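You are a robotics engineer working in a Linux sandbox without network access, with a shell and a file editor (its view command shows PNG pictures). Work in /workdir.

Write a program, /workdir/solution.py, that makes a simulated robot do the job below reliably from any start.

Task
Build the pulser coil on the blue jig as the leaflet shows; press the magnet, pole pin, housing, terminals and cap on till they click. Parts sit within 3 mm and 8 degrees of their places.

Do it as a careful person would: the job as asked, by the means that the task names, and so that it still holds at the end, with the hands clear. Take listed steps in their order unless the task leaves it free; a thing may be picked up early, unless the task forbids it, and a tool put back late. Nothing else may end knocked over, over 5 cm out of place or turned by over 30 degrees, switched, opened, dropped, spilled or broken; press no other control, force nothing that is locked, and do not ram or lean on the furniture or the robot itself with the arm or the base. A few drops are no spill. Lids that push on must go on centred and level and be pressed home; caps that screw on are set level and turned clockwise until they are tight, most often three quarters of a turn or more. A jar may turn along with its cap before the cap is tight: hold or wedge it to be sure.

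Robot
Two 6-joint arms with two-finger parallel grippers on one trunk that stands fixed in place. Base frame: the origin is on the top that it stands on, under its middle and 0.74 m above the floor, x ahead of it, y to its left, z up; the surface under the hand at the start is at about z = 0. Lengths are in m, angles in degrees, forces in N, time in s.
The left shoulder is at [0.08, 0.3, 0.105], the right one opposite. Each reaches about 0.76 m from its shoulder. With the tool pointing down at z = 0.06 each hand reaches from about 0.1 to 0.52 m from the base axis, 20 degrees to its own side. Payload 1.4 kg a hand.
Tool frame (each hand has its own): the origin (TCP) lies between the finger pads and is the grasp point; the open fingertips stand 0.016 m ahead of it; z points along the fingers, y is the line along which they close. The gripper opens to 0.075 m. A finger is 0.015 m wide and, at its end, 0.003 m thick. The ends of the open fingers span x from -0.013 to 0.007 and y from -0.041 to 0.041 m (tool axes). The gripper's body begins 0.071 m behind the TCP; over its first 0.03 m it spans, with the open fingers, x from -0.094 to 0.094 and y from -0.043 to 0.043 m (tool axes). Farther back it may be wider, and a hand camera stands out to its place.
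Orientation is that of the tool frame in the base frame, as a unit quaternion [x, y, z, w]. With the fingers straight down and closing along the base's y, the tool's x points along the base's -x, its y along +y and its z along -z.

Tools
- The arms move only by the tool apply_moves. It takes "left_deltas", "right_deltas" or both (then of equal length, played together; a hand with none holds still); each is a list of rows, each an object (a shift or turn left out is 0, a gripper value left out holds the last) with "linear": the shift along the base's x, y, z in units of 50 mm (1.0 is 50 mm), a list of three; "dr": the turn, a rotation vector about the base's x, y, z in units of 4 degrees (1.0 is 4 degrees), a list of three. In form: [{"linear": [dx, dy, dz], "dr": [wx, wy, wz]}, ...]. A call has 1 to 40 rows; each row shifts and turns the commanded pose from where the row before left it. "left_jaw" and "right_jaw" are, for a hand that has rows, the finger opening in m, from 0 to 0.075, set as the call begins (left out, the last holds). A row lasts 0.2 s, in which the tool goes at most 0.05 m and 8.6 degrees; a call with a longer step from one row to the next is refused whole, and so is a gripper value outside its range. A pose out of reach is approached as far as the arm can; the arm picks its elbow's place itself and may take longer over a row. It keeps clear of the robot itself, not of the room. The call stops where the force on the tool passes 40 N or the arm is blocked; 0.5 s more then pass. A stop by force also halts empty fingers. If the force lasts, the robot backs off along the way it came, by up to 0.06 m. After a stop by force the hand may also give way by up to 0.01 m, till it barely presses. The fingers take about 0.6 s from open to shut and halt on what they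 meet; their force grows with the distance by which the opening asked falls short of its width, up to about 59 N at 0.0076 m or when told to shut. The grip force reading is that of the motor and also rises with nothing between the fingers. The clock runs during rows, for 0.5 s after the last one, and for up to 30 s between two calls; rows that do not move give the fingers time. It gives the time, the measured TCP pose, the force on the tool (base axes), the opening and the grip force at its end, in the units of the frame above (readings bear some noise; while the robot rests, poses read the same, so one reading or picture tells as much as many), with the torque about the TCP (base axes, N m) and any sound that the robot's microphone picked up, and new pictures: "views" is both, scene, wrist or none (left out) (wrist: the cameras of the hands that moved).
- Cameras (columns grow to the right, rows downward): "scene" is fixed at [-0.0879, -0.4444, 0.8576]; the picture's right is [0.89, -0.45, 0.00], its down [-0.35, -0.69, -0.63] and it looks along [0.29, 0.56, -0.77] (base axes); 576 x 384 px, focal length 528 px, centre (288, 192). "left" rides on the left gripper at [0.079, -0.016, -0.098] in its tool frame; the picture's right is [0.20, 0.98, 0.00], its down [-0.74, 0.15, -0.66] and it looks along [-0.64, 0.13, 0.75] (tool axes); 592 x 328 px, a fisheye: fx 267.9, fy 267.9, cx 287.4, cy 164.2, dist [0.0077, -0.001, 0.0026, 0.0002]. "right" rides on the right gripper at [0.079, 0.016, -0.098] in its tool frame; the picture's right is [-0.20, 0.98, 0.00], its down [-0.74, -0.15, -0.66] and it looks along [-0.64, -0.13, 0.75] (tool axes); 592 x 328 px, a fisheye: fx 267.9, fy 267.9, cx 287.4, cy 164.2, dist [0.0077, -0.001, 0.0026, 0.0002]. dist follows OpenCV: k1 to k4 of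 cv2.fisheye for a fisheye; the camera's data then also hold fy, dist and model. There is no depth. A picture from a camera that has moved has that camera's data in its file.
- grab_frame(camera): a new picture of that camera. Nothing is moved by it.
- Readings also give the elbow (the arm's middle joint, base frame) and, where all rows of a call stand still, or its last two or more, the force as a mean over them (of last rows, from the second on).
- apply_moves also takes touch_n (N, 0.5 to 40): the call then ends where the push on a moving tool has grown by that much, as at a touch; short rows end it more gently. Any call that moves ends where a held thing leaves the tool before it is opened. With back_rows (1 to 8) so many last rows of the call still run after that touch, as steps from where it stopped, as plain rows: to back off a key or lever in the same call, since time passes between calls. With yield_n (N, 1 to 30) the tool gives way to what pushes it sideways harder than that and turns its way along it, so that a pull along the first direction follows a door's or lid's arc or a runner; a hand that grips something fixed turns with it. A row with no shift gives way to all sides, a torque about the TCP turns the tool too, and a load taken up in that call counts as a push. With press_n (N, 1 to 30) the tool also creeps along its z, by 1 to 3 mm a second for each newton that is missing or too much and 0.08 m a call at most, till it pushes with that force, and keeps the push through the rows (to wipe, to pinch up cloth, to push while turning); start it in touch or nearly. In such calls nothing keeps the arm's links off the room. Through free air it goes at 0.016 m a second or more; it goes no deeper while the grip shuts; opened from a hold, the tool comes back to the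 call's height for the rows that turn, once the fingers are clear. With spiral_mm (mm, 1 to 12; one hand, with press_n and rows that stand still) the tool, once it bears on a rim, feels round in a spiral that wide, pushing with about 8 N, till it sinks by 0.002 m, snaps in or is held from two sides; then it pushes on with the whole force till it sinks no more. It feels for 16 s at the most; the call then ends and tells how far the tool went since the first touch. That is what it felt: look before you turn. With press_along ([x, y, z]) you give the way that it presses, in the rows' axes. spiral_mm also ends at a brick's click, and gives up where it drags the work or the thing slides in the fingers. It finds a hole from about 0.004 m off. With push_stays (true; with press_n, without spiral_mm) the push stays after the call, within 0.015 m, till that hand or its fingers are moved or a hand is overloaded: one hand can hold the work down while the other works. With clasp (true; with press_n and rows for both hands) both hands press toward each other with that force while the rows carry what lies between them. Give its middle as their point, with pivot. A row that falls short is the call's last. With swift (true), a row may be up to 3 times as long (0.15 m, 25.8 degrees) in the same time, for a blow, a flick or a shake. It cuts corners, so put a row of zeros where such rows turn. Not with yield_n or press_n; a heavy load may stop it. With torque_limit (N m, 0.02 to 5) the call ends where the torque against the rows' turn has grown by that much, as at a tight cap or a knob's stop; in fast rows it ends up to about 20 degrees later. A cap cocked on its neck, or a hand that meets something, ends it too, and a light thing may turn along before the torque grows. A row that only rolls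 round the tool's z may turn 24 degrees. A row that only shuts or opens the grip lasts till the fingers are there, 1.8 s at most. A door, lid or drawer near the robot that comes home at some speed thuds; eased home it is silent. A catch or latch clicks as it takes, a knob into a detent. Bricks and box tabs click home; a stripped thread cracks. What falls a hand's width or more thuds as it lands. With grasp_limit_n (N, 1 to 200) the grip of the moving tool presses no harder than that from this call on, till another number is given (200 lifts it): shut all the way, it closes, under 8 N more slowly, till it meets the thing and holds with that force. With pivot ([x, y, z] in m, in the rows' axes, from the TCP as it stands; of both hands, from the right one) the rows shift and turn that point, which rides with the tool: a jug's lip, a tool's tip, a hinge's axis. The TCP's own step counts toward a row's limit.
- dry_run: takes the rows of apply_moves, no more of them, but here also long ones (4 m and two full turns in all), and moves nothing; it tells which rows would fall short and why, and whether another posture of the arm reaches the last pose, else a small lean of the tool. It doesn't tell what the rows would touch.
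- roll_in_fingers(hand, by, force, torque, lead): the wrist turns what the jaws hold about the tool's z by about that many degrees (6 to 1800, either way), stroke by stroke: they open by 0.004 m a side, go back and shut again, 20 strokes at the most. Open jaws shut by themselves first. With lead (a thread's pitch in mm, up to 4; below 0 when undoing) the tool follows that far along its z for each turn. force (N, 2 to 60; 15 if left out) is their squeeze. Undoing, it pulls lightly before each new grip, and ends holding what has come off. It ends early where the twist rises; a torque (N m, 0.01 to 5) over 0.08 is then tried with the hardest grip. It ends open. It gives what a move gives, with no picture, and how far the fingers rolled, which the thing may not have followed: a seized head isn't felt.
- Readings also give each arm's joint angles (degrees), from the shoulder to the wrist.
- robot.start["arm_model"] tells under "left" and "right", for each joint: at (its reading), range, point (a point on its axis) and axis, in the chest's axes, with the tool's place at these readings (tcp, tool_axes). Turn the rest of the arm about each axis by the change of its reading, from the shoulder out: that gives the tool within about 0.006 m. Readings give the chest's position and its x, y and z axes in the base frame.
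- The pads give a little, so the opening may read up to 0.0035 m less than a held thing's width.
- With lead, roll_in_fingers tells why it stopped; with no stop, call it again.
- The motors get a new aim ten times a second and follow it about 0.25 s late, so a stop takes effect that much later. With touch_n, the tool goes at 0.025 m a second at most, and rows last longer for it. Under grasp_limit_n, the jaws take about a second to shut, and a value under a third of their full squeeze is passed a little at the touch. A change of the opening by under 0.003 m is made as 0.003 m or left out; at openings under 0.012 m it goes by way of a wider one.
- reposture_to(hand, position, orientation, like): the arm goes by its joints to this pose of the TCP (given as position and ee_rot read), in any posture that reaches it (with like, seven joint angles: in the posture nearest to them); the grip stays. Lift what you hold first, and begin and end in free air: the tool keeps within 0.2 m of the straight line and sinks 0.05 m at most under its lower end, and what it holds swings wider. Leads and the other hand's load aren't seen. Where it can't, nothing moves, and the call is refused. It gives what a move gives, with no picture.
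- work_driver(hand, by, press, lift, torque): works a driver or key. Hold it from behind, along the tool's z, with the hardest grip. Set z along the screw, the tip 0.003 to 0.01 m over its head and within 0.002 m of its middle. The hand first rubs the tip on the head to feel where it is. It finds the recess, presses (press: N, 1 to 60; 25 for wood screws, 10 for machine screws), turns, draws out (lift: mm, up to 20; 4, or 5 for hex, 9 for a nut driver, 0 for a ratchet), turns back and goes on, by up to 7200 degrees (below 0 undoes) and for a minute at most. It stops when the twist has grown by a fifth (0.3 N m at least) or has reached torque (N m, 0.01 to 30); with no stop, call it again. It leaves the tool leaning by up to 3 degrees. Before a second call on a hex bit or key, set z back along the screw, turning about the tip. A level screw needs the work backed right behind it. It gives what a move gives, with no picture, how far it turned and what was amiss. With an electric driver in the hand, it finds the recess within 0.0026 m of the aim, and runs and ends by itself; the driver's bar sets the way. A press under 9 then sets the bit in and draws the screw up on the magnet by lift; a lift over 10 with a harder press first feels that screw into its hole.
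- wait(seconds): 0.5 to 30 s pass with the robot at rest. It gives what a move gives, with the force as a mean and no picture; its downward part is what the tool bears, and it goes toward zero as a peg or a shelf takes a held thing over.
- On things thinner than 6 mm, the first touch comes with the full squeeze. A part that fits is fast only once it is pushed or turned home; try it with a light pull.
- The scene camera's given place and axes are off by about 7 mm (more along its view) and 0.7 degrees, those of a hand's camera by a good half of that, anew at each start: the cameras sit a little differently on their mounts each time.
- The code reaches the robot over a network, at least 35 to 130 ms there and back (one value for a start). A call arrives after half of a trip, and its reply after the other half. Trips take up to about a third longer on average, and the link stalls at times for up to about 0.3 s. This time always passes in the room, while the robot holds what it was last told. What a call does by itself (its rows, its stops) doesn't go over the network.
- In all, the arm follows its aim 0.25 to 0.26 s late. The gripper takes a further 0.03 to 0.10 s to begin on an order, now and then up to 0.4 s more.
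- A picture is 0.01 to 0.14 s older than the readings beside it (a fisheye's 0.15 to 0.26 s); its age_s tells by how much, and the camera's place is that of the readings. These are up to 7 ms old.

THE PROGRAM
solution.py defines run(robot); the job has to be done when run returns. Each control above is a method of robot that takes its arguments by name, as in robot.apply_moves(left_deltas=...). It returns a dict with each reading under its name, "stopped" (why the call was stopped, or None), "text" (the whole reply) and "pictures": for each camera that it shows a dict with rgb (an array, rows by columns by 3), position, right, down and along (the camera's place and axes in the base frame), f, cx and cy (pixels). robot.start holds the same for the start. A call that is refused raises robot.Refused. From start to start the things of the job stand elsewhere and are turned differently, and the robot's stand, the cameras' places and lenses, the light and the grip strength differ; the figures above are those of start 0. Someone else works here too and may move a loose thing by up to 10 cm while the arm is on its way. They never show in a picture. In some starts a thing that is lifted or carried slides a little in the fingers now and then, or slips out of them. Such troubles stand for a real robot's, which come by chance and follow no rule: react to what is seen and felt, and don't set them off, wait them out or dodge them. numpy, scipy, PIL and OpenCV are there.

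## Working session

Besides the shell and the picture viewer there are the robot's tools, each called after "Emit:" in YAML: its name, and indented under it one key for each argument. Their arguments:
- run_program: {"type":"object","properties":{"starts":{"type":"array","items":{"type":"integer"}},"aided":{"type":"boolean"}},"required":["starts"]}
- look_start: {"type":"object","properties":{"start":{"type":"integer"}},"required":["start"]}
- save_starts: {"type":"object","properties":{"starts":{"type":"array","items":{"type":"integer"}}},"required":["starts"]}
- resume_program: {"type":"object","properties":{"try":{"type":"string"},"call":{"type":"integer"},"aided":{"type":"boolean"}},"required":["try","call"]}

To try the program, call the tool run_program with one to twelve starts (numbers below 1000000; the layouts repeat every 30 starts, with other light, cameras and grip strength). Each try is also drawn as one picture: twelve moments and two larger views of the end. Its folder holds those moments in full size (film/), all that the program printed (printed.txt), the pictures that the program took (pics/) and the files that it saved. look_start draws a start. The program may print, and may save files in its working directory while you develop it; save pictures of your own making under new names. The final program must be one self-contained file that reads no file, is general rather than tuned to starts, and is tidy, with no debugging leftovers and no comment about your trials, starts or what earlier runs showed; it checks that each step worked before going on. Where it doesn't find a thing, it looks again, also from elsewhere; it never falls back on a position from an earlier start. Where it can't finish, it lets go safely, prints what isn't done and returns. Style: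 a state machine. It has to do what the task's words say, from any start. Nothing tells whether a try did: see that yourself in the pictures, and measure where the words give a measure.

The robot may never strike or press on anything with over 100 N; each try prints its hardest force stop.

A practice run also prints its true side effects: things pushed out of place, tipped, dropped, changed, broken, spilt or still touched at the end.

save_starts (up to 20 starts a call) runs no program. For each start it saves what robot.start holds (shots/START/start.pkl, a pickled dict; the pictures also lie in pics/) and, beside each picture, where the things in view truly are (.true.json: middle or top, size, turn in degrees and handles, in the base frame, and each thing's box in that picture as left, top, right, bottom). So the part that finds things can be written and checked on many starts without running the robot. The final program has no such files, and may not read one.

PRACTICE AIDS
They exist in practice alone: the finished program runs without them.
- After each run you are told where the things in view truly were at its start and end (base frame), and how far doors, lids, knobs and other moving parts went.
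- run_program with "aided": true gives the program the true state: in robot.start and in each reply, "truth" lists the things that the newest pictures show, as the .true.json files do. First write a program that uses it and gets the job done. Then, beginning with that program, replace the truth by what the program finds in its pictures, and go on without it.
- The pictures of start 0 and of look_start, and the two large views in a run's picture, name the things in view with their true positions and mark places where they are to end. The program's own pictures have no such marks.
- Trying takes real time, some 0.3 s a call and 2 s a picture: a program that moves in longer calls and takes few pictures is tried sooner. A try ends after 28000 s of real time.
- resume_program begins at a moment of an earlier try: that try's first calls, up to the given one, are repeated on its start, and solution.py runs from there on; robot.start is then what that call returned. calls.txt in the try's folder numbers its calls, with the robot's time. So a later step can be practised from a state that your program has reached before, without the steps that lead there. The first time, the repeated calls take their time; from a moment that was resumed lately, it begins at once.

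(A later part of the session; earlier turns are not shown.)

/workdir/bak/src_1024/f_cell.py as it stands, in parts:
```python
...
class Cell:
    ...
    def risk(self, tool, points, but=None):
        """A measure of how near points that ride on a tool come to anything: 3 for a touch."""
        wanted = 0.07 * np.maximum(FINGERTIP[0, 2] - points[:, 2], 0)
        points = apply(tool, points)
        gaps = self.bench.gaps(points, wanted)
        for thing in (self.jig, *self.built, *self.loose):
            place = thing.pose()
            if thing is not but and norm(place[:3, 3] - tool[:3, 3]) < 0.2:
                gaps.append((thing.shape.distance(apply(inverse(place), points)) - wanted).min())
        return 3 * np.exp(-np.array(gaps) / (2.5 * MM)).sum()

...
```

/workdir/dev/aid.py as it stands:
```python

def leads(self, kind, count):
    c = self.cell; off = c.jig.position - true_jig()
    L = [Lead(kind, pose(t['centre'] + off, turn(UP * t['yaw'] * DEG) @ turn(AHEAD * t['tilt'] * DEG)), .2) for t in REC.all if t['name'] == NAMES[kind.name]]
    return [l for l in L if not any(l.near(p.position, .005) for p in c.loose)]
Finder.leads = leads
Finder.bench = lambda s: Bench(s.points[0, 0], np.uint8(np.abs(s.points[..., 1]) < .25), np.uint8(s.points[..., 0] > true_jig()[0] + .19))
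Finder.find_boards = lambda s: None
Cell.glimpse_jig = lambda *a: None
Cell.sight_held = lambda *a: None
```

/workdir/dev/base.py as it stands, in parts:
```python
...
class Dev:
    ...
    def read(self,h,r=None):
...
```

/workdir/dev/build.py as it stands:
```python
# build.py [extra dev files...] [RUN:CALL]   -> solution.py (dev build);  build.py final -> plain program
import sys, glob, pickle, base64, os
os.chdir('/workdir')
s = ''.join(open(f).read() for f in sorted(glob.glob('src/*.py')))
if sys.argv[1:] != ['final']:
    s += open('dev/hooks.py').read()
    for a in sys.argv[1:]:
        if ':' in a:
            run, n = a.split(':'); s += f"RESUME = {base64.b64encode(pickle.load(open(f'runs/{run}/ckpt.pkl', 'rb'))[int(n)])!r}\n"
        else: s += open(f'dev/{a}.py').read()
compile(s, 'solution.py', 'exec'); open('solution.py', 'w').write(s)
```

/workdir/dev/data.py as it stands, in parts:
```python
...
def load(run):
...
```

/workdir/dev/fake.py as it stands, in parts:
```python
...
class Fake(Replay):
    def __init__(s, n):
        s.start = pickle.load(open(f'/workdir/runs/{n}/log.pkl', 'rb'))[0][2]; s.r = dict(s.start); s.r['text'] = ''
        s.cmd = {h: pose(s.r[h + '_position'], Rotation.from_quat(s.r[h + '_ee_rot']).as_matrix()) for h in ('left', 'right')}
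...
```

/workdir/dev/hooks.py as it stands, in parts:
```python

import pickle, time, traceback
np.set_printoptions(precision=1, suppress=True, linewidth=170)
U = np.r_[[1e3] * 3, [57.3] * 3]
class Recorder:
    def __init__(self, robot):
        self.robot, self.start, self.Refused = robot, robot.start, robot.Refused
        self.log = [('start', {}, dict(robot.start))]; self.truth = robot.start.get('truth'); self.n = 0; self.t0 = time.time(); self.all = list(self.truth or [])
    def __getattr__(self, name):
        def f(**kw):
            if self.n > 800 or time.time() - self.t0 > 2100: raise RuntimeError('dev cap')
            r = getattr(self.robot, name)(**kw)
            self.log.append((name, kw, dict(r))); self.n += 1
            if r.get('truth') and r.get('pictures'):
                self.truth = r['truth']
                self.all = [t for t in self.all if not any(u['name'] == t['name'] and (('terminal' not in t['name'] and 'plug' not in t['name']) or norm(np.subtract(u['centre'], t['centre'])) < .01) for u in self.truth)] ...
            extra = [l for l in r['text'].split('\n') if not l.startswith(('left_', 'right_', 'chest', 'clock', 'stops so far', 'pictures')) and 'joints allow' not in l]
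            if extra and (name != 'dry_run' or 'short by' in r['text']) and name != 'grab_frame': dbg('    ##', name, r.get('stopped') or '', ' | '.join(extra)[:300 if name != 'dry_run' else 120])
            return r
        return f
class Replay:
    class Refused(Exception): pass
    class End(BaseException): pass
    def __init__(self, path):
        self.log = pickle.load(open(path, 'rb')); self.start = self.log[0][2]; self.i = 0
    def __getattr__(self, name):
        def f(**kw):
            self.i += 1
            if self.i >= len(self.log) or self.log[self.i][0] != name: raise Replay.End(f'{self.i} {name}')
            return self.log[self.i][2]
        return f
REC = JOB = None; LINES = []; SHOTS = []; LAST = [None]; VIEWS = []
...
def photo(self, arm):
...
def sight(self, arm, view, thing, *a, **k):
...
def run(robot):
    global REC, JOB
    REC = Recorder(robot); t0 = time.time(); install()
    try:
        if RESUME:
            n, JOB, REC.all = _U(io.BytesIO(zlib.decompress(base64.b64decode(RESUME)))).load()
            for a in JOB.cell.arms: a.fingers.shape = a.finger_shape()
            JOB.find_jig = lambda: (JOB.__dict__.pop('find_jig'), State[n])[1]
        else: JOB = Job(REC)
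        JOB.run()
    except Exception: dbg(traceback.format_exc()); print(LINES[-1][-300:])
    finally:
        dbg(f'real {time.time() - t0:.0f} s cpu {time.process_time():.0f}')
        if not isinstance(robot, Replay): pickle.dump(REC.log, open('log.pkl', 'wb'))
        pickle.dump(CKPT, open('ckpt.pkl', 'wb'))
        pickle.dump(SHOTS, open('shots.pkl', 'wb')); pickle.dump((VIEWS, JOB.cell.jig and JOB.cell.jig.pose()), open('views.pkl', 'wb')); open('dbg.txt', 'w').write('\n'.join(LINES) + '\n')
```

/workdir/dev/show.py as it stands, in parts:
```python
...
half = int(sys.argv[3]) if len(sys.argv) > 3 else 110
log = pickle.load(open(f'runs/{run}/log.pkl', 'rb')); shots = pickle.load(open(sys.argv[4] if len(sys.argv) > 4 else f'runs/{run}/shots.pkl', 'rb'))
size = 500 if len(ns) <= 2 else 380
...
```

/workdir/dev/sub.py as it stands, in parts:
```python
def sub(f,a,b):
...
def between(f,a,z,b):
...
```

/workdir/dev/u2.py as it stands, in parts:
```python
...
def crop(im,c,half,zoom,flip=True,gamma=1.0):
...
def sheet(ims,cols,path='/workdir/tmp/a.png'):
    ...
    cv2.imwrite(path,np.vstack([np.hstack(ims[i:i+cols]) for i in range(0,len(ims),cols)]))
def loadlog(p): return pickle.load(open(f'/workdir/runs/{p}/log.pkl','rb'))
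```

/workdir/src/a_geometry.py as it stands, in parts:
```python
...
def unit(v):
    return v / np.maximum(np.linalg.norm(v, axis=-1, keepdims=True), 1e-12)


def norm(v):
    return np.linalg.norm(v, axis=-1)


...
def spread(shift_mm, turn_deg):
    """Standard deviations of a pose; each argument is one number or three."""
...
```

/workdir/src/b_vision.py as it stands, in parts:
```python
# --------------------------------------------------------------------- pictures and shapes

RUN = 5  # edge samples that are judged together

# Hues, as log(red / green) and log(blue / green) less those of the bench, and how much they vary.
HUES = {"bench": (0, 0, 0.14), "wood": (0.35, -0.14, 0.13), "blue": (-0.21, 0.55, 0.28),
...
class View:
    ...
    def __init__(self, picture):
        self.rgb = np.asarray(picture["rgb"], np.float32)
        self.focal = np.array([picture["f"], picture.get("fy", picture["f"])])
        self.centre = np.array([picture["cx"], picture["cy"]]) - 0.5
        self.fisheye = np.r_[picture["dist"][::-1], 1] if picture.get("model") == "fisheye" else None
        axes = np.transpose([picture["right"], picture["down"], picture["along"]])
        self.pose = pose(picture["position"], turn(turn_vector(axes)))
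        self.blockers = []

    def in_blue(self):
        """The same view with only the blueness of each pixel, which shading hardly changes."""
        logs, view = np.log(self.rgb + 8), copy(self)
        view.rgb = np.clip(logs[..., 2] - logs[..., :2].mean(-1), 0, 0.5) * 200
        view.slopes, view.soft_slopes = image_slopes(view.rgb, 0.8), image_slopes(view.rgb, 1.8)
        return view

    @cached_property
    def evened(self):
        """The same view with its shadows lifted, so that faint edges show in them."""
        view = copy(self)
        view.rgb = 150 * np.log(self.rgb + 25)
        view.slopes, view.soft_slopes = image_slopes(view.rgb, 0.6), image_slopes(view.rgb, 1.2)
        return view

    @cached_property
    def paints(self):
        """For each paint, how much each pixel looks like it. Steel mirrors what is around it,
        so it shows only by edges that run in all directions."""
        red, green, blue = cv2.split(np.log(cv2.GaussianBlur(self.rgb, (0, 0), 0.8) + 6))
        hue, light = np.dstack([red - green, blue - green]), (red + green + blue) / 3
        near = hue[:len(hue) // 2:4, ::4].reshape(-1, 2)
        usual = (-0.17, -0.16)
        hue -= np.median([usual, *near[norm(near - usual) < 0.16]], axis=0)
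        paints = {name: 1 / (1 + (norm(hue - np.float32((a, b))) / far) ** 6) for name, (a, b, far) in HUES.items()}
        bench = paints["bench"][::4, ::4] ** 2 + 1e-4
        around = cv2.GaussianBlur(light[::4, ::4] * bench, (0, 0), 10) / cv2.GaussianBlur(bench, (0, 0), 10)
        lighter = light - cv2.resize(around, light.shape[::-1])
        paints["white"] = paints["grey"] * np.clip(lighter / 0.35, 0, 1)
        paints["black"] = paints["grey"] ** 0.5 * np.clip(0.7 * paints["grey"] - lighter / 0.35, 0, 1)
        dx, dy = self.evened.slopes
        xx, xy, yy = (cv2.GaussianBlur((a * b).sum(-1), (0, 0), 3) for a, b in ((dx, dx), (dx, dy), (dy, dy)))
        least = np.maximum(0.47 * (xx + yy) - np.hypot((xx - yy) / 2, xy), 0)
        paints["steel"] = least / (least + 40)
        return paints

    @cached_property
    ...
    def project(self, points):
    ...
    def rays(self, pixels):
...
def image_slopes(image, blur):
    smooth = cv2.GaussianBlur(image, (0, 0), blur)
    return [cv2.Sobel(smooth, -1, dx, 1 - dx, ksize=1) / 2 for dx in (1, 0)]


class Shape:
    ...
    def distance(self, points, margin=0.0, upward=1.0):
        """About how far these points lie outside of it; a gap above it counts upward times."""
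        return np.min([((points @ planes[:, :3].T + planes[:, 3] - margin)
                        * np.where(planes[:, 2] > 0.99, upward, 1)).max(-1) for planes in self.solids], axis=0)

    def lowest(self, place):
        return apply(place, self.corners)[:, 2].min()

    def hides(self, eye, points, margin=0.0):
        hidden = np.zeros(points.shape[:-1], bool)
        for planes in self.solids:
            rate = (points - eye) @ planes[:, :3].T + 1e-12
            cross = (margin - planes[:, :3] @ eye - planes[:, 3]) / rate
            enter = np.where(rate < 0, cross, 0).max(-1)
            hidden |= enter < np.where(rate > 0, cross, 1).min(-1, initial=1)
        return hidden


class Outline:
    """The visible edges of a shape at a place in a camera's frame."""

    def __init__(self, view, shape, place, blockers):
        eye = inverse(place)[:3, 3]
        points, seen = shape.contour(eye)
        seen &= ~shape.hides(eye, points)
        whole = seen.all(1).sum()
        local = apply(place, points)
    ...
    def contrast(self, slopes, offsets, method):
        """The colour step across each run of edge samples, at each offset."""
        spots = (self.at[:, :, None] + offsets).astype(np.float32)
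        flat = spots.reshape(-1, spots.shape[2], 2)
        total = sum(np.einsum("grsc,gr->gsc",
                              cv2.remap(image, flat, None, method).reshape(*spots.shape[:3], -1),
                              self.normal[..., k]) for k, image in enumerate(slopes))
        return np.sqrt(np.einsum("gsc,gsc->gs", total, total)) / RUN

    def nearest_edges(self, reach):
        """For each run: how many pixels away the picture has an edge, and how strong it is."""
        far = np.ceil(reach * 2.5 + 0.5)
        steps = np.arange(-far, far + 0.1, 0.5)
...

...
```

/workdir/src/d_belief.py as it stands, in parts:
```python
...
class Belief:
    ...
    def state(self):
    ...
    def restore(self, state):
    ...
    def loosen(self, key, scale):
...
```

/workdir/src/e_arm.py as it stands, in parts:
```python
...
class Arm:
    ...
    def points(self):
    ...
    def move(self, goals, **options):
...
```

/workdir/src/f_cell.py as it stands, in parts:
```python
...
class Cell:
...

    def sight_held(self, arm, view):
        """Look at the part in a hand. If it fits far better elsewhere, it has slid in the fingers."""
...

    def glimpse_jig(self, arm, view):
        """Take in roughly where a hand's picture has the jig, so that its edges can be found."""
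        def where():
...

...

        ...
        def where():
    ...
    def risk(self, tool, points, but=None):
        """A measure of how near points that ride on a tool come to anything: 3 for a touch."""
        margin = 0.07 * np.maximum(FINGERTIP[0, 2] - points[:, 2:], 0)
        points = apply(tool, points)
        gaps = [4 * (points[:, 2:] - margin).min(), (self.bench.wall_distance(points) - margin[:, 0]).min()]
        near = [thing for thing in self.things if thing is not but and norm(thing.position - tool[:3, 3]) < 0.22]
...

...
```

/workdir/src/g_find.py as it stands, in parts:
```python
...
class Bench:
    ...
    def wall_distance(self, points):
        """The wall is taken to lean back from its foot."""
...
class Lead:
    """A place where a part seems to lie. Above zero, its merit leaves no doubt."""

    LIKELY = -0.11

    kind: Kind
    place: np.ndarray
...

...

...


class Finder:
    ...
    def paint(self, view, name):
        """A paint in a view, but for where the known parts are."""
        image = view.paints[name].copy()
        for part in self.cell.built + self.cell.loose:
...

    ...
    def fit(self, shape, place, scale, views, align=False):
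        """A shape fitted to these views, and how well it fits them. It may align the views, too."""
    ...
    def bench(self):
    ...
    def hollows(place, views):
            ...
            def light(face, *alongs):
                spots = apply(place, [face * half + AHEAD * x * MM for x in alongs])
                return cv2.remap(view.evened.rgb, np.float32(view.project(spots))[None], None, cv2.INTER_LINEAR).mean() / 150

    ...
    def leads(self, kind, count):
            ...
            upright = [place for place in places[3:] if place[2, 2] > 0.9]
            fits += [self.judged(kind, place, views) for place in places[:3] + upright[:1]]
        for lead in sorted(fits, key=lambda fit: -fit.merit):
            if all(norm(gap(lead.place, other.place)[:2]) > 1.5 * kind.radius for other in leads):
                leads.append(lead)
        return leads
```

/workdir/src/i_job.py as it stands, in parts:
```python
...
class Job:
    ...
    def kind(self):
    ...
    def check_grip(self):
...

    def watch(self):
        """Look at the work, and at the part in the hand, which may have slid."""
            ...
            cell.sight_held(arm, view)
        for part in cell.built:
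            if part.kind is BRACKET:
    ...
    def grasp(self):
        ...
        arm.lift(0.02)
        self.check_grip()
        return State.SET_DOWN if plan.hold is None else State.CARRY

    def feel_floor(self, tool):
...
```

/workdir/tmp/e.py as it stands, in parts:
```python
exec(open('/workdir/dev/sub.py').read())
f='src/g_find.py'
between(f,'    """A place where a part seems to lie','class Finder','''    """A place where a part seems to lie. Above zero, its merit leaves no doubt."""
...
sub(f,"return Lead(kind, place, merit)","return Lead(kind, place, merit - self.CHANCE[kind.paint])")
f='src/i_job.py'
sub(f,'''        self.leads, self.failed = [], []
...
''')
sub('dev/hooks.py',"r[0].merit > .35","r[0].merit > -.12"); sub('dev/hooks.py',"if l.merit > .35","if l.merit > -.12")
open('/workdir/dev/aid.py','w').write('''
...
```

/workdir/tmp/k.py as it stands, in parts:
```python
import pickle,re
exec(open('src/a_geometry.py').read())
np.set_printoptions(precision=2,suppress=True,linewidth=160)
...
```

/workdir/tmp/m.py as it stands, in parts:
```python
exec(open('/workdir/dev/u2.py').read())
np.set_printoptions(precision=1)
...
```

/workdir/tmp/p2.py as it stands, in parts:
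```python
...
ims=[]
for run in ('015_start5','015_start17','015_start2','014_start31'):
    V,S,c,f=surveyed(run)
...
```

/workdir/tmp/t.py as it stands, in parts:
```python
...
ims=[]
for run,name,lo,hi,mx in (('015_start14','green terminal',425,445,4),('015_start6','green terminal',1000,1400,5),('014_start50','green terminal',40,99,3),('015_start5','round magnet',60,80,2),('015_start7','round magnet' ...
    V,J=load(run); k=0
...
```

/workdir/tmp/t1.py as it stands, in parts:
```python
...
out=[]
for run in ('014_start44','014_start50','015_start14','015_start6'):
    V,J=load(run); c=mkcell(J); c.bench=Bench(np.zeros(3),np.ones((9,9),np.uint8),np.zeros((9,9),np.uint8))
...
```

```bash
cd /workdir; ls -d runs/017*; ls -la runs/017_start89 runs/017_start74 2>&1 | head -30; cat runs/017_start89/printed.txt | tail -5; tail -3 runs/017_start89/calls.txt; free -m; nproc; cat /sys/fs/cgroup/memory.max /sys/fs/cgroup/memory.events 2>/dev/null; tail -2 runs/017_start65/dbg.txt; grep "==" runs/017_start65/dbg.txt | head -8
```

```text
runs/017_start61
runs/017_start64
runs/017_start65
runs/017_start66
runs/017_start71
runs/017_start74
runs/017_start75
runs/017_start79
runs/017_start80
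runs/017_start85
runs/017_start88
runs/017_start89
runs/017_start74:
total 116
drwxr-xr-x  4 agent agent  4096 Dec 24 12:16 .
drwxr-xr-x 56 agent agent  4096 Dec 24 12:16 ..
drwxr-xr-x  2 agent agent  4096 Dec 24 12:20 .link
drwxr-xr-x  2 agent agent  4096 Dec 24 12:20 pics
-rw-r--r--  1 agent agent     0 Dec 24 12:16 printed.txt
-rw-r--r--  1 agent agent 99378 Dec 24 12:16 solution.py

runs/017_start89:
total 1776
drwxr-xr-x  4 agent agent    4096 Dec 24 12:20 .
drwxr-xr-x 56 agent agent    4096 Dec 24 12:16 ..
-rw-r--r--  1 agent agent    1269 Jan  1  1970 calls.txt
drwxr-xr-x  2 agent agent    4096 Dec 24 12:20 film
-rw-r--r--  1 agent agent 1691950 Jan  1  1970 film.png
drwxr-xr-x  2 agent agent    4096 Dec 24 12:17 pics
-rw-r--r--  1 agent agent       0 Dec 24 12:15 printed.txt
-rw-r--r--  1 agent agent   99378 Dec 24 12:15 solution.py
61 58.3 s dry_run
62 60.3 s apply_moves
63 60.3 s grab_frame
               total        used        free      shared  buff/cache   available
Mem:            3984         367        3556          13         283        3616
Swap:              0           0           0
2

[630] real 2102 s cpu 233
[0] == FIND_JIG bracket cpu 1
[0] == CALIBRATE bracket cpu 1
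[26] == SURVEY bracket cpu 4
[63] == INSPECT bracket cpu 111
[70] == GRASP bracket cpu 126
[87] == CARRY bracket cpu 127
[91] == INSERT bracket cpu 128
[98] == PRESS bracket cpu 128
```

```bash
cd /workdir && dev/r 017_start65 253 640 "see bracket\|lead\|push 1\|push 2[3]\|lowered\|INSERT" 150 | grep -B1 "plan\|PRESS" | grep -v "^--\|== " | sed 's/ok sc.* at / /' | head -30; python3 dev/show.py 017_start65 114,118,151,185,208 45 2>&1 | tail -1; python3 dev/show.py 017_start65 113,117,151,208 40
```

```text
[273] plan right at [195.7 -24.3 12.5] tilt 0 lean 0 heading -270 w 7 17 cost 0.56 risk 0.00 seat heading 31
[306] r see pole pin  [-2.1 -1.9 40.5] tilt 1.7 true [1. -1. 46.] 2
[316] r see pole pin  [-0.3 -1. 45.6] tilt 0.5 true [0. -1. 46.] 1
[327] r see pole pin  [-1.8 -1.5 41.4] tilt 0.3 true [1. 0. 46.] 1
[342] r see pole pin NO sc 0.27 su 18 [-7.6 -3.4 0.9 7.4 -12.5 0.] at [0.6 -0.2 45.1] tilt 0.1 true [1. 0. 46.] 1
[353] r see pole pin NO sc 0.27 su 14 [-6.1 -3.1 -1.1 4.8 -12.1 -0.4] at [0.2 0.4 45.1] tilt 0.1 true [1. 0. 46.] 1
[374] r see pole pin  [1.3 -0.1 54.] tilt 0.1 true [1. 0. 54.] 1
[406] plan right at [255.7 -67.6 12.5] tilt 0 lean 0 heading 0 w 7 17 cost 1.23 risk 0.00 seat heading 31
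[456] r see pole pin  [-0.7 -0.9 46.7] tilt 0.3 true [0. -1. 46.] 1
[467] r see pole pin  [-0.2 0.8 54.4] tilt 0.3 true [1. 1. 53.] 1
[478] r see pole pin  [-4.5 -0.8 45.4] tilt 0.1 true [1. 2. 46.] 1
[499] r see pole pin  [0.4 -0. 49.7] tilt 0.2 true [1. 0. 48.] 1
[515] r see pole pin  [1. -0.4 54.8] tilt 0.2 true [2. 0. 54.] 1
[525] r see pole pin  [0.7 1. 52.9] tilt 0.3 true [2. 1. 51.] 1
[557] plan right at [255.7 -67.9 12.5] tilt 0 lean 0 heading 60 w 7 17 cost 1.89 risk 0.00 seat heading 31
[606] r see pole pin out of view
[626] r see pole pin  [-0.8 1.8 43.1] tilt 0.2 true [-4. 0. 48.] 3
IndexError: list index out of range
```

View /workdir/tmp/o.png

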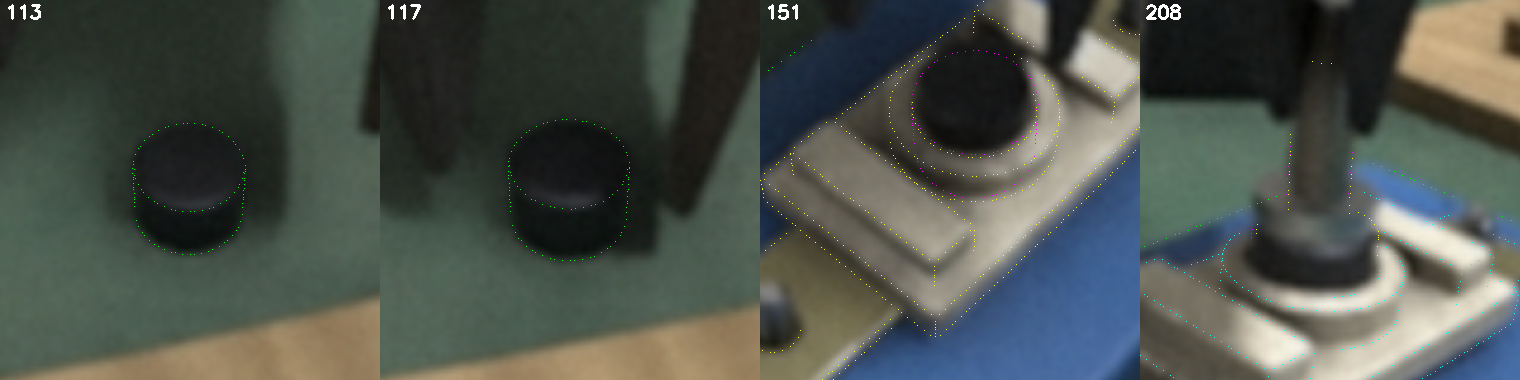

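```bash
cd /workdir && dev/r 017_start65 273 345 "see bracket\|lead\|push 1[07]\|push 2[3]\|INSERT" 150 | head -60; ls runs/017_start65/film tmp/*.png
```

```text
[273] plan right at [195.7 -24.3 12.5] tilt 0 lean 0 heading -270 w 7 17 cost 0.56 risk 0.00 seat heading 31
[275] r see pole pin ok sc 0.45 su 3 [2.4 7.3 -3.4 -2.8 0.4 0.1] at [-159.5 65. 12.5] tilt 0.0 true [-158. 64. 13.] 0
[281] r see pole pin ok sc 0.50 su 1 [0.5 0.5 0.3 -2.3 -0.3 0.1] at [-159.3 65.2 12.6] tilt 0.0 true [-158. 64. 13.] 0
[285] floor True tips [2.5 3.2] [0.4 0.3 6.1] 8.40
[293] grip 5.40 47.8 
[293] == CARRY pole pin
[295] r see pole pin ok sc 0.62 su 0 [-0.8 -0.4 0.9 -1.3 2.3 0.] at [-0.2 1.2 62.6] tilt 0.5 true [1. 1. 62.] 1
[295] r see pole pin ok sc 0.62 su 0 [-0.8 -0.4 0.8 -1. 2.3 0.] at [-0.5 1.1 62.9] tilt 0.5 true [1. 1. 62.] 1
[299] lowered off [1.5 1.1 1.7 -0. -0.1 0.2] F [0.9 2. 4.4] w 5.40
[300] r see pole pin ok sc 0.68 su 1 [1.1 0.4 -1.6 -2.4 3.2 -0.2] at [1.3 0.4 45.7] tilt 0.4 true [2. 0. 46.] 1
[300] r see pole pin ok sc 0.68 su 1 [1.2 0.4 -1.8 -2.3 3.2 -0.2] at [1.3 0.4 45.7] tilt 0.4 true [2. 0. 46.] 1
[305] lowered off [0.8 0.1 0. 0.1 -0.3 -0.1] F [1.3 2. 6.1] w 5.40
[306] r see pole pin ok sc 0.73 su 0 [0.6 0.2 -0.9 -0.8 0.2 0.1] at [0.5 -0.5 45.4] tilt 0.3 true [1. -1. 46.] 2
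[306] r see pole pin ok sc 0.31 su 10 [-8.3 -3.5 2.6 4.9 -6.3 -0.2] at [-2.1 -1.9 40.5] tilt 1.7 true [1. -1. 46.] 2
[306] == PRESS pole pin
[310] push 29 off [-1. 0.7 0.1 -0.3 0.2 -0.] F [-0.9 -1.3 27.8] w 5.60
[311] push 1 off [1.1 1.5 3.1 0.3 -0.6 -0.1] F [-1.3 -0.4 -0.4] w 5.60
[315] lowered off [-0.7 0.6 0.1 -0.1 0.2 -0.] F [1.9 0.6 4.5] w 5.60
[316] r see pole pin ok sc 0.82 su 0 [1.1 0.4 -1.4 -0.1 2.4 0.1] at [-0.3 -1. 45.4] tilt 0.5 true [0. -1. 46.] 1
[316] r see pole pin ok sc 0.78 su 0 [0.6 0.2 -0.5 -0.4 2.3 0.2] at [-0.3 -1. 45.6] tilt 0.5 true [0. -1. 46.] 1
[316] == PRESS pole pin
[320] push 29 off [-0.8 -0.1 0.6 -0.5 0.7 -0.1] F [-0.2 -0.3 28.3] w 5.60
[321] push 1 off [0.5 0.3 2.4 -0.1 0.3 -0.1] F [-0.7 -0.3 -0.5] w 5.60
[326] lowered off [0.7 0.8 0.3 -0. 0.2 -0.1] F [1.3 0.3 5.3] w 5.60
[327] r see pole pin ok sc 0.73 su 1 [1.6 0.6 -2.5 0. 0.5 0.] at [0.7 -0.2 45.2] tilt 0.1 true [1. 0. 46.] 1
[327] r see pole pin ok sc 0.41 su 6 [-8.1 -3.5 3.5 3.3 -1.7 -0.1] at [-1.8 -1.5 41.4] tilt 0.3 true [1. 0. 46.] 1
[327] == PRESS pole pin
[331] push 29 off [1.2 0.8 0.7 -0.3 0.7 -0.3] F [-0.6 -0.9 26.8] w 5.60
[332] push 1 off [0.8 0.6 0.1 -0.2 0.4 -0.2] F [-0.7 -0.7 -0.6] w 5.60
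[336] lowered off [2.3 0.8 -0. 0.2 -0.2 -0.3] F [1.5 1.3 3.7] w 5.60
[337] r see pole pin ok sc 0.57 su 0 [0.9 0.3 -1.2 0.1 -0.2 0.] at [1.9 0.8 45.2] tilt 0.4 true [2. 1. 46.] 1
[337] r see pole pin ok sc 0.57 su 0 [0.9 0.4 -1.3 0. -0.3 0.] at [2. 0.8 45.] tilt 0.4 true [2. 1. 46.] 1
[341] lowered off [0.4 0.9 -0.2 0.1 0.2 0.] F [1.1 0.5 4.] w 5.60
[342] r see pole pin out of view
[342] r see pole pin NO sc 0.27 su 18 [-7.6 -3.4 0.9 7.4 -12.5 0.] at [0.6 -0.2 45.1] tilt 0.1 true [1. 0. 46.] 1
[342] == PRESS pole pin
tmp/a.png
tmp/b.png
tmp/c.png
tmp/m0.png
tmp/m12.png
tmp/m18.png
tmp/m24.png
tmp/m6.png
tmp/o.png
tmp/s0.png

runs/017_start65/film:
00_0s.png
01_39s.png
02_85s.png
03_109s.png
04_167s.png
05_238s.png
06_329s.png
07_460s.png
08_662s.png
09_773s.png
10_909s.png
11_1050s.png
```

```bash
cd /workdir
cat > tmp/m1.py <<'E'
exec(open('/workdir/dev/u2.py').read())
ims=[]
for run in ('017_start65','015_start7','015_start17','015_start14'):
    L=loadlog(run); S=pickle.load(open(f'runs/{run}/shots.pkl','rb')); ns=[]
    for s in S:
        if s[3]=='magnet' and s[1] not in ns and len(ns)<6:
            ns.append(s[1]); pic=list(L[s[1]][2]['pictures'].values())[0]['rgb']; c=s[6].reshape(-1,2).mean(0)
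            im=crop(pic,c,26,4,gamma=.45); cv2.putText(im,f'{run[-2:]} {s[1]}',(2,11),0,.4,(255,255,255)); ims.append(im)
    while len(ims)%6: ims.append(ims[0]*0)
sheet(ims,6)
E
python3 tmp/m1.py
```

```text
(no output)
```

View /workdir/tmp/a.png

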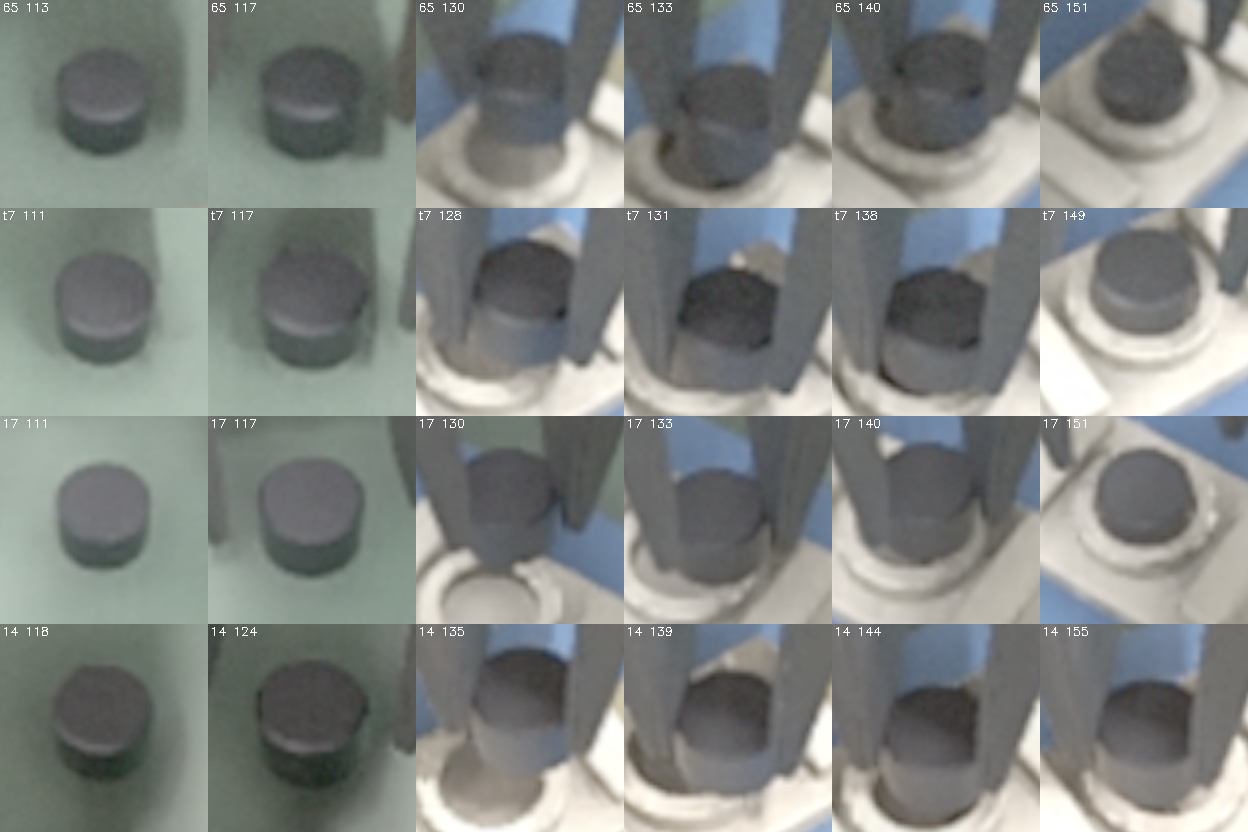

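```bash
cd /workdir && python3 - <<'E'
exec(open('/workdir/dev/sub.py').read())
B='src/b_vision.py'
sub(B,'np.asarray(picture["rgb"], np.float32)','np.asarray(picture["rgb"])')
between(B,'        logs, view = np.log(self.rgb + 8)','    @cached_property\n    def paints','''        logs, view = np.log(self.rgb + np.float32(8)), copy(self)
        view.rgb = np.clip(logs[..., 2] - logs[..., :2].mean(-1), 0, 0.5) * 200
        view.slopes, view.soft_slopes = image_slopes(view.rgb, 0.8), image_slopes(view.rgb, 1.8)
        return view

    @cached_property
    def evened(self):
        """The same view with its shadows lifted, so that faint edges show in them."""
        lifted, view = 150 * np.log(self.rgb + np.float32(25)), copy(self)
        view.slopes, view.soft_slopes = image_slopes(lifted, 0.6), image_slopes(lifted, 1.2)
        return view

''')
sub(B,'np.log(self.rgb + np.float32(8))','np.log(np.float32(self.rgb) + 8)')
sub(B,'np.log(self.rgb + np.float32(25))','np.log(np.float32(self.rgb) + 25)')
sub(B,'cv2.GaussianBlur(self.rgb, (0, 0), 0.8)','cv2.GaussianBlur(np.float32(self.rgb), (0, 0), 0.8)')
sub(B,'dx, dy = self.evened.slopes','dx, dy = np.float32(self.evened.slopes) / SLOPE_UNIT')
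sub(B,'        return paints\n','        return {name: np.uint8(255 * image) for name, image in paints.items()}\n')
sub(B,'''    smooth = cv2.GaussianBlur(image, (0, 0), blur)
    return [cv2.Sobel(smooth, -1, dx, 1 - dx, ksize=1) / 2 for dx in (1, 0)]''','''    smooth = cv2.GaussianBlur(np.float32(image), (0, 0), blur) * SLOPE_UNIT / 2
    return [np.int16(cv2.Sobel(smooth, -1, dx, 1 - dx, ksize=1)) for dx in (1, 0)]''')
sub(B,'RUN = 5  # edge samples that are judged together\n','RUN = 5  # edge samples that are judged together\nSLOPE_UNIT = 100  # slopes of pictures are kept as whole numbers\n')
between(B,'        spots = (self.at[:, :, None]','    def nearest_edges','''        spots = np.float32(self.at[:, :, None]) + np.float32(offsets)
        flat = spots.reshape(-1, spots.shape[2], 2)
        total = sum(self.normal[:, None, :, k] @ np.float32(cv2.remap(image, flat, None, method)).reshape(len(spots), RUN, -1)
                    for k, image in enumerate(slopes))
        return norm(total.reshape(len(spots), spots.shape[2], -1)) / (RUN * SLOPE_UNIT)

''')
between(B,'        return np.min([((points @ planes','    def lowest','''        flat = np.reshape(points, (-1, 3)).T
        gaps = [((planes[:, :3] @ flat + planes[:, 3:] - margin) * np.where(planes[:, 2:3] > 0.99, upward, 1)).max(0)
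                for planes in self.solids]
        return np.min(gaps, axis=0).reshape(np.shape(points)[:-1])

''')
between(B,'        hidden = np.zeros(points.shape[:-1], bool)','class Outline','''        rays = np.ascontiguousarray((points - eye).reshape(-1, 3).T, np.float32)
        hidden = np.zeros(rays.shape[1], bool)
        for planes in self.solids:
            outside = planes[:, :3] @ eye + planes[:, 3] - margin + 1e-12
            nearness = np.float32(-planes[:, :3] / outside[:, None]) @ rays  # over 1 where a ray crosses a plane
            hidden |= nearness[outside > 0].min(0, initial=np.inf) > nearness[outside < 0].max(0, initial=1)
        return hidden.reshape(points.shape[:-1])


''')
sub('src/a_geometry.py','''    return v / np.maximum(np.linalg.norm(v, axis=-1, keepdims=True), 1e-12)''','''    return v / np.maximum(norm(v), 1e-12)[..., None]''')
sub('src/a_geometry.py','np.linalg.norm(v, axis=-1)','np.sqrt(np.einsum("...i,...i", v, v))')
C='src/f_cell.py'
sub(C,'FINGERTIP[0, 2] - points[:, 2:], 0)','FINGERTIP[0, 2] - points[:, 2], 0)')
sub(C,'(points[:, 2:] - margin).min(), (self.bench.wall_distance(points) - margin[:, 0]).min()','(points[:, 2] - margin).min(), (self.bench.wall_distance(points) - margin).min()')
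between(C,'    def sight_held','    def glimpse_jig','''    def sight_carried(self, arm, view):
        """Look at the part in a hand. If it fits far better elsewhere, it has slid in the fingers."""
        before, outcomes = self.belief.state(), []
        swivel = 0 if arm.held.kind.round else 8
        for slide, doubt in ((spread(0, 0), 0), (spread((2.5, 0, 3), (0, swivel, 0)), 0.1)):
            self.belief.restore(before)
            self.belief.loosen(arm.held, slide)
            found = self.sight(arm, view, arm.held)
            outcomes.append(((found.merit if found else 0.25) - doubt, self.belief.state()))
        self.belief.restore(max(outcomes, key=lambda outcome: outcome[0])[1])

''')
G='src/g_find.py'
sub(G,'image = view.paints[name].copy()','image = np.float32(view.paints[name]) / 255')
sub(G,'return cv2.remap(view.evened.rgb, np.float32(view.project(spots))[None], None, cv2.INTER_LINEAR).mean() / 150','return np.log(cv2.remap(view.rgb, np.float32(view.project(spots))[None], None, cv2.INTER_LINEAR).mean() + 25)')
sub(G,'''places[:3] + upright[:1]]
''','''places[:3] + upright[:1]]
            if any(fit.merit > Lead.SURE for fit in fits):
                break
''')
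sub(G,'    LIKELY = -0.11\n','    LIKELY, SURE = -0.11, 0.12\n')
sub(G,'Above zero, its merit leaves no doubt.','A merit above zero seldom comes by chance.')
J='src/i_job.py'
between(J,'    def watch(self):','        for part in cell.built:','''    def watch(self, carried=False):
        """Look at the work, and at the part in the hand, which may have slid."""
        cell, arm = self.cell, self.arm
        view = cell.photo(arm)
        cell.sight(arm, view, cell.jig, 0.5)
        if carried:
            cell.sight_carried(arm, view)
        elif arm.held:
            cell.belief.loosen(arm.held, spread((0.2, 0, 0.3), 0))
            cell.sight(arm, view, arm.held, 0.4)
''')
sub(J,'''        self.check_grip()
        self.watch()
        arm.move(''','''        self.check_grip()
        self.watch(carried=True)
        arm.move(''')
sub('dev/hooks.py',"self.log.append((name, kw, dict(r))); self.n += 1","self.n += 1\n            if not isinstance(self.robot, Replay): pickle.dump((name, kw, dict(r)), self.file); self.file.flush()")
sub('dev/hooks.py',"self.log = [('start', {}, dict(robot.start))]; self.truth","self.file = open('log.pkl', 'wb'); pickle.dump(('start', {}, dict(robot.start)), self.file); self.truth")
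sub('dev/hooks.py',"        if not isinstance(robot, Replay): pickle.dump(REC.log, open('log.pkl', 'wb'))\n","")
sub('dev/hooks.py',"class Replay:","""def readlog(path):
    f = open(path, 'rb'); L = pickle.load(f)
    if isinstance(L, list): return L
    L = [L]
    with suppress(EOFError, pickle.UnpicklingError):
        while True: L.append(pickle.load(f))
    return L
class Replay:""")
sub('dev/hooks.py',"self.log = pickle.load(open(path, 'rb'))","self.log = readlog(path)")
R="""def readlog(path):
    f = open(path, 'rb'); L = pickle.load(f)
    if isinstance(L, list): return L
    L = [L]
    try:
        while True: L.append(pickle.load(f))
    except (EOFError, pickle.UnpicklingError): return L
"""
open('/workdir/dev/rl.py','w').write('import pickle\n'+R)
sub('dev/u2.py',"def loadlog(p): return pickle.load(open(f'/workdir/runs/{p}/log.pkl','rb'))","exec(open('/workdir/dev/rl.py').read())\ndef loadlog(p): return readlog(f'/workdir/runs/{p}/log.pkl')")
sub('dev/show.py',"log = pickle.load(open(f'runs/{run}/log.pkl', 'rb'))","exec(open('/workdir/dev/rl.py').read()); log = readlog(f'runs/{run}/log.pkl')")
sub('dev/fake.py',"pickle.load(open(f'/workdir/runs/{n}/log.pkl', 'rb'))","readlog(f'/workdir/runs/{n}/log.pkl')")
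E
cat dev/tr dev/slides | grep -n "log.pkl" | cut -c1-200; python3 tmp/prof.py | cut -c1-190 | grep -v "^$" | head -16
```

```text
5:L=pickle.load(open(f'/workdir/runs/{sys.argv[1]}/log.pkl','rb')); a,b=int(sys.argv[2]),int(sys.argv[3]); last={}
base ['85404', '85404']
loaded ['106328', '106328']
finder ['153504', '139288']
bench ['246692', '246692']
boards ['275776', '275776']
cap 0.6 0.51; terminal 0.4 0.31; terminal 0.3 0.31; bracket 3.4 0.16; housing 2.1 0.35; bobbin 3.5 0.07; magnet 0.6 0.26; pole pin 9.0 0.08; end ['275968', '275968']
Thu Dec 24 12:54:20 2026    tmp/prof
         5080870 function calls (5080858 primitive calls) in 22.233 seconds
   Ordered by: internal time
   List reduced from 364 to 14 due to restriction <14>
   ncalls  tottime  percall  cumtime  percall filename:lineno(function)
    12979    5.643    0.000    5.643    0.000 {remap}
     6206    2.146    0.000    8.668    0.001 /workdir/src/b_vision.py:220(contrast)
    15402    1.190    0.000    1.594    0.000 /workdir/src/b_vision.py:190(hides)
   264280    1.140    0.000    1.140    0.000 {method 'reduce' of 'numpy.ufunc' objects}
    64697    0.870    0.000    0.881    0.000 /workdir/src/a_geometry.py:76(apply)
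```

```bash
cd /workdir && sed -i "s|^L=pickle.load(open(f'/workdir/runs/{sys.argv\[1\]}/log.pkl','rb'))|exec(open('/workdir/dev/rl.py').read()); L=readlog(f'/workdir/runs/{sys.argv[1]}/log.pkl')|" dev/tr && python3 dev/build.py aid && python3 dev/fake.py 011_start33 2>&1 | tail -3; python3 dev/build.py
```

```text
                             ~~~~~^^^^^^^^^^^^^^^^^^^^^^^^^^^^^^^^^^^^^^^^^^^^^^^^^^^^^^^^^^^^^^^^^^^^^^^^^^^^^^^^^^^^^^^^^^^^^^^^^^^^^^^^^^^^
TypeError: Bench.__init__() missing 1 required positional argument: 'walled'
```

```bash
cd /workdir && sed -i 's/Bench(s.points\[0, 0\], /Bench(s.points[0, 0], np.uint8(np.abs(s.points[..., 1]) < .35), /; s/Cell.sight_held/Cell.sight_carried/' dev/aid.py && python3 dev/build.py aid && python3 dev/fake.py 011_start33 2>&1 | tail -3; python3 dev/build.py
```

```text
The coil is built.
```

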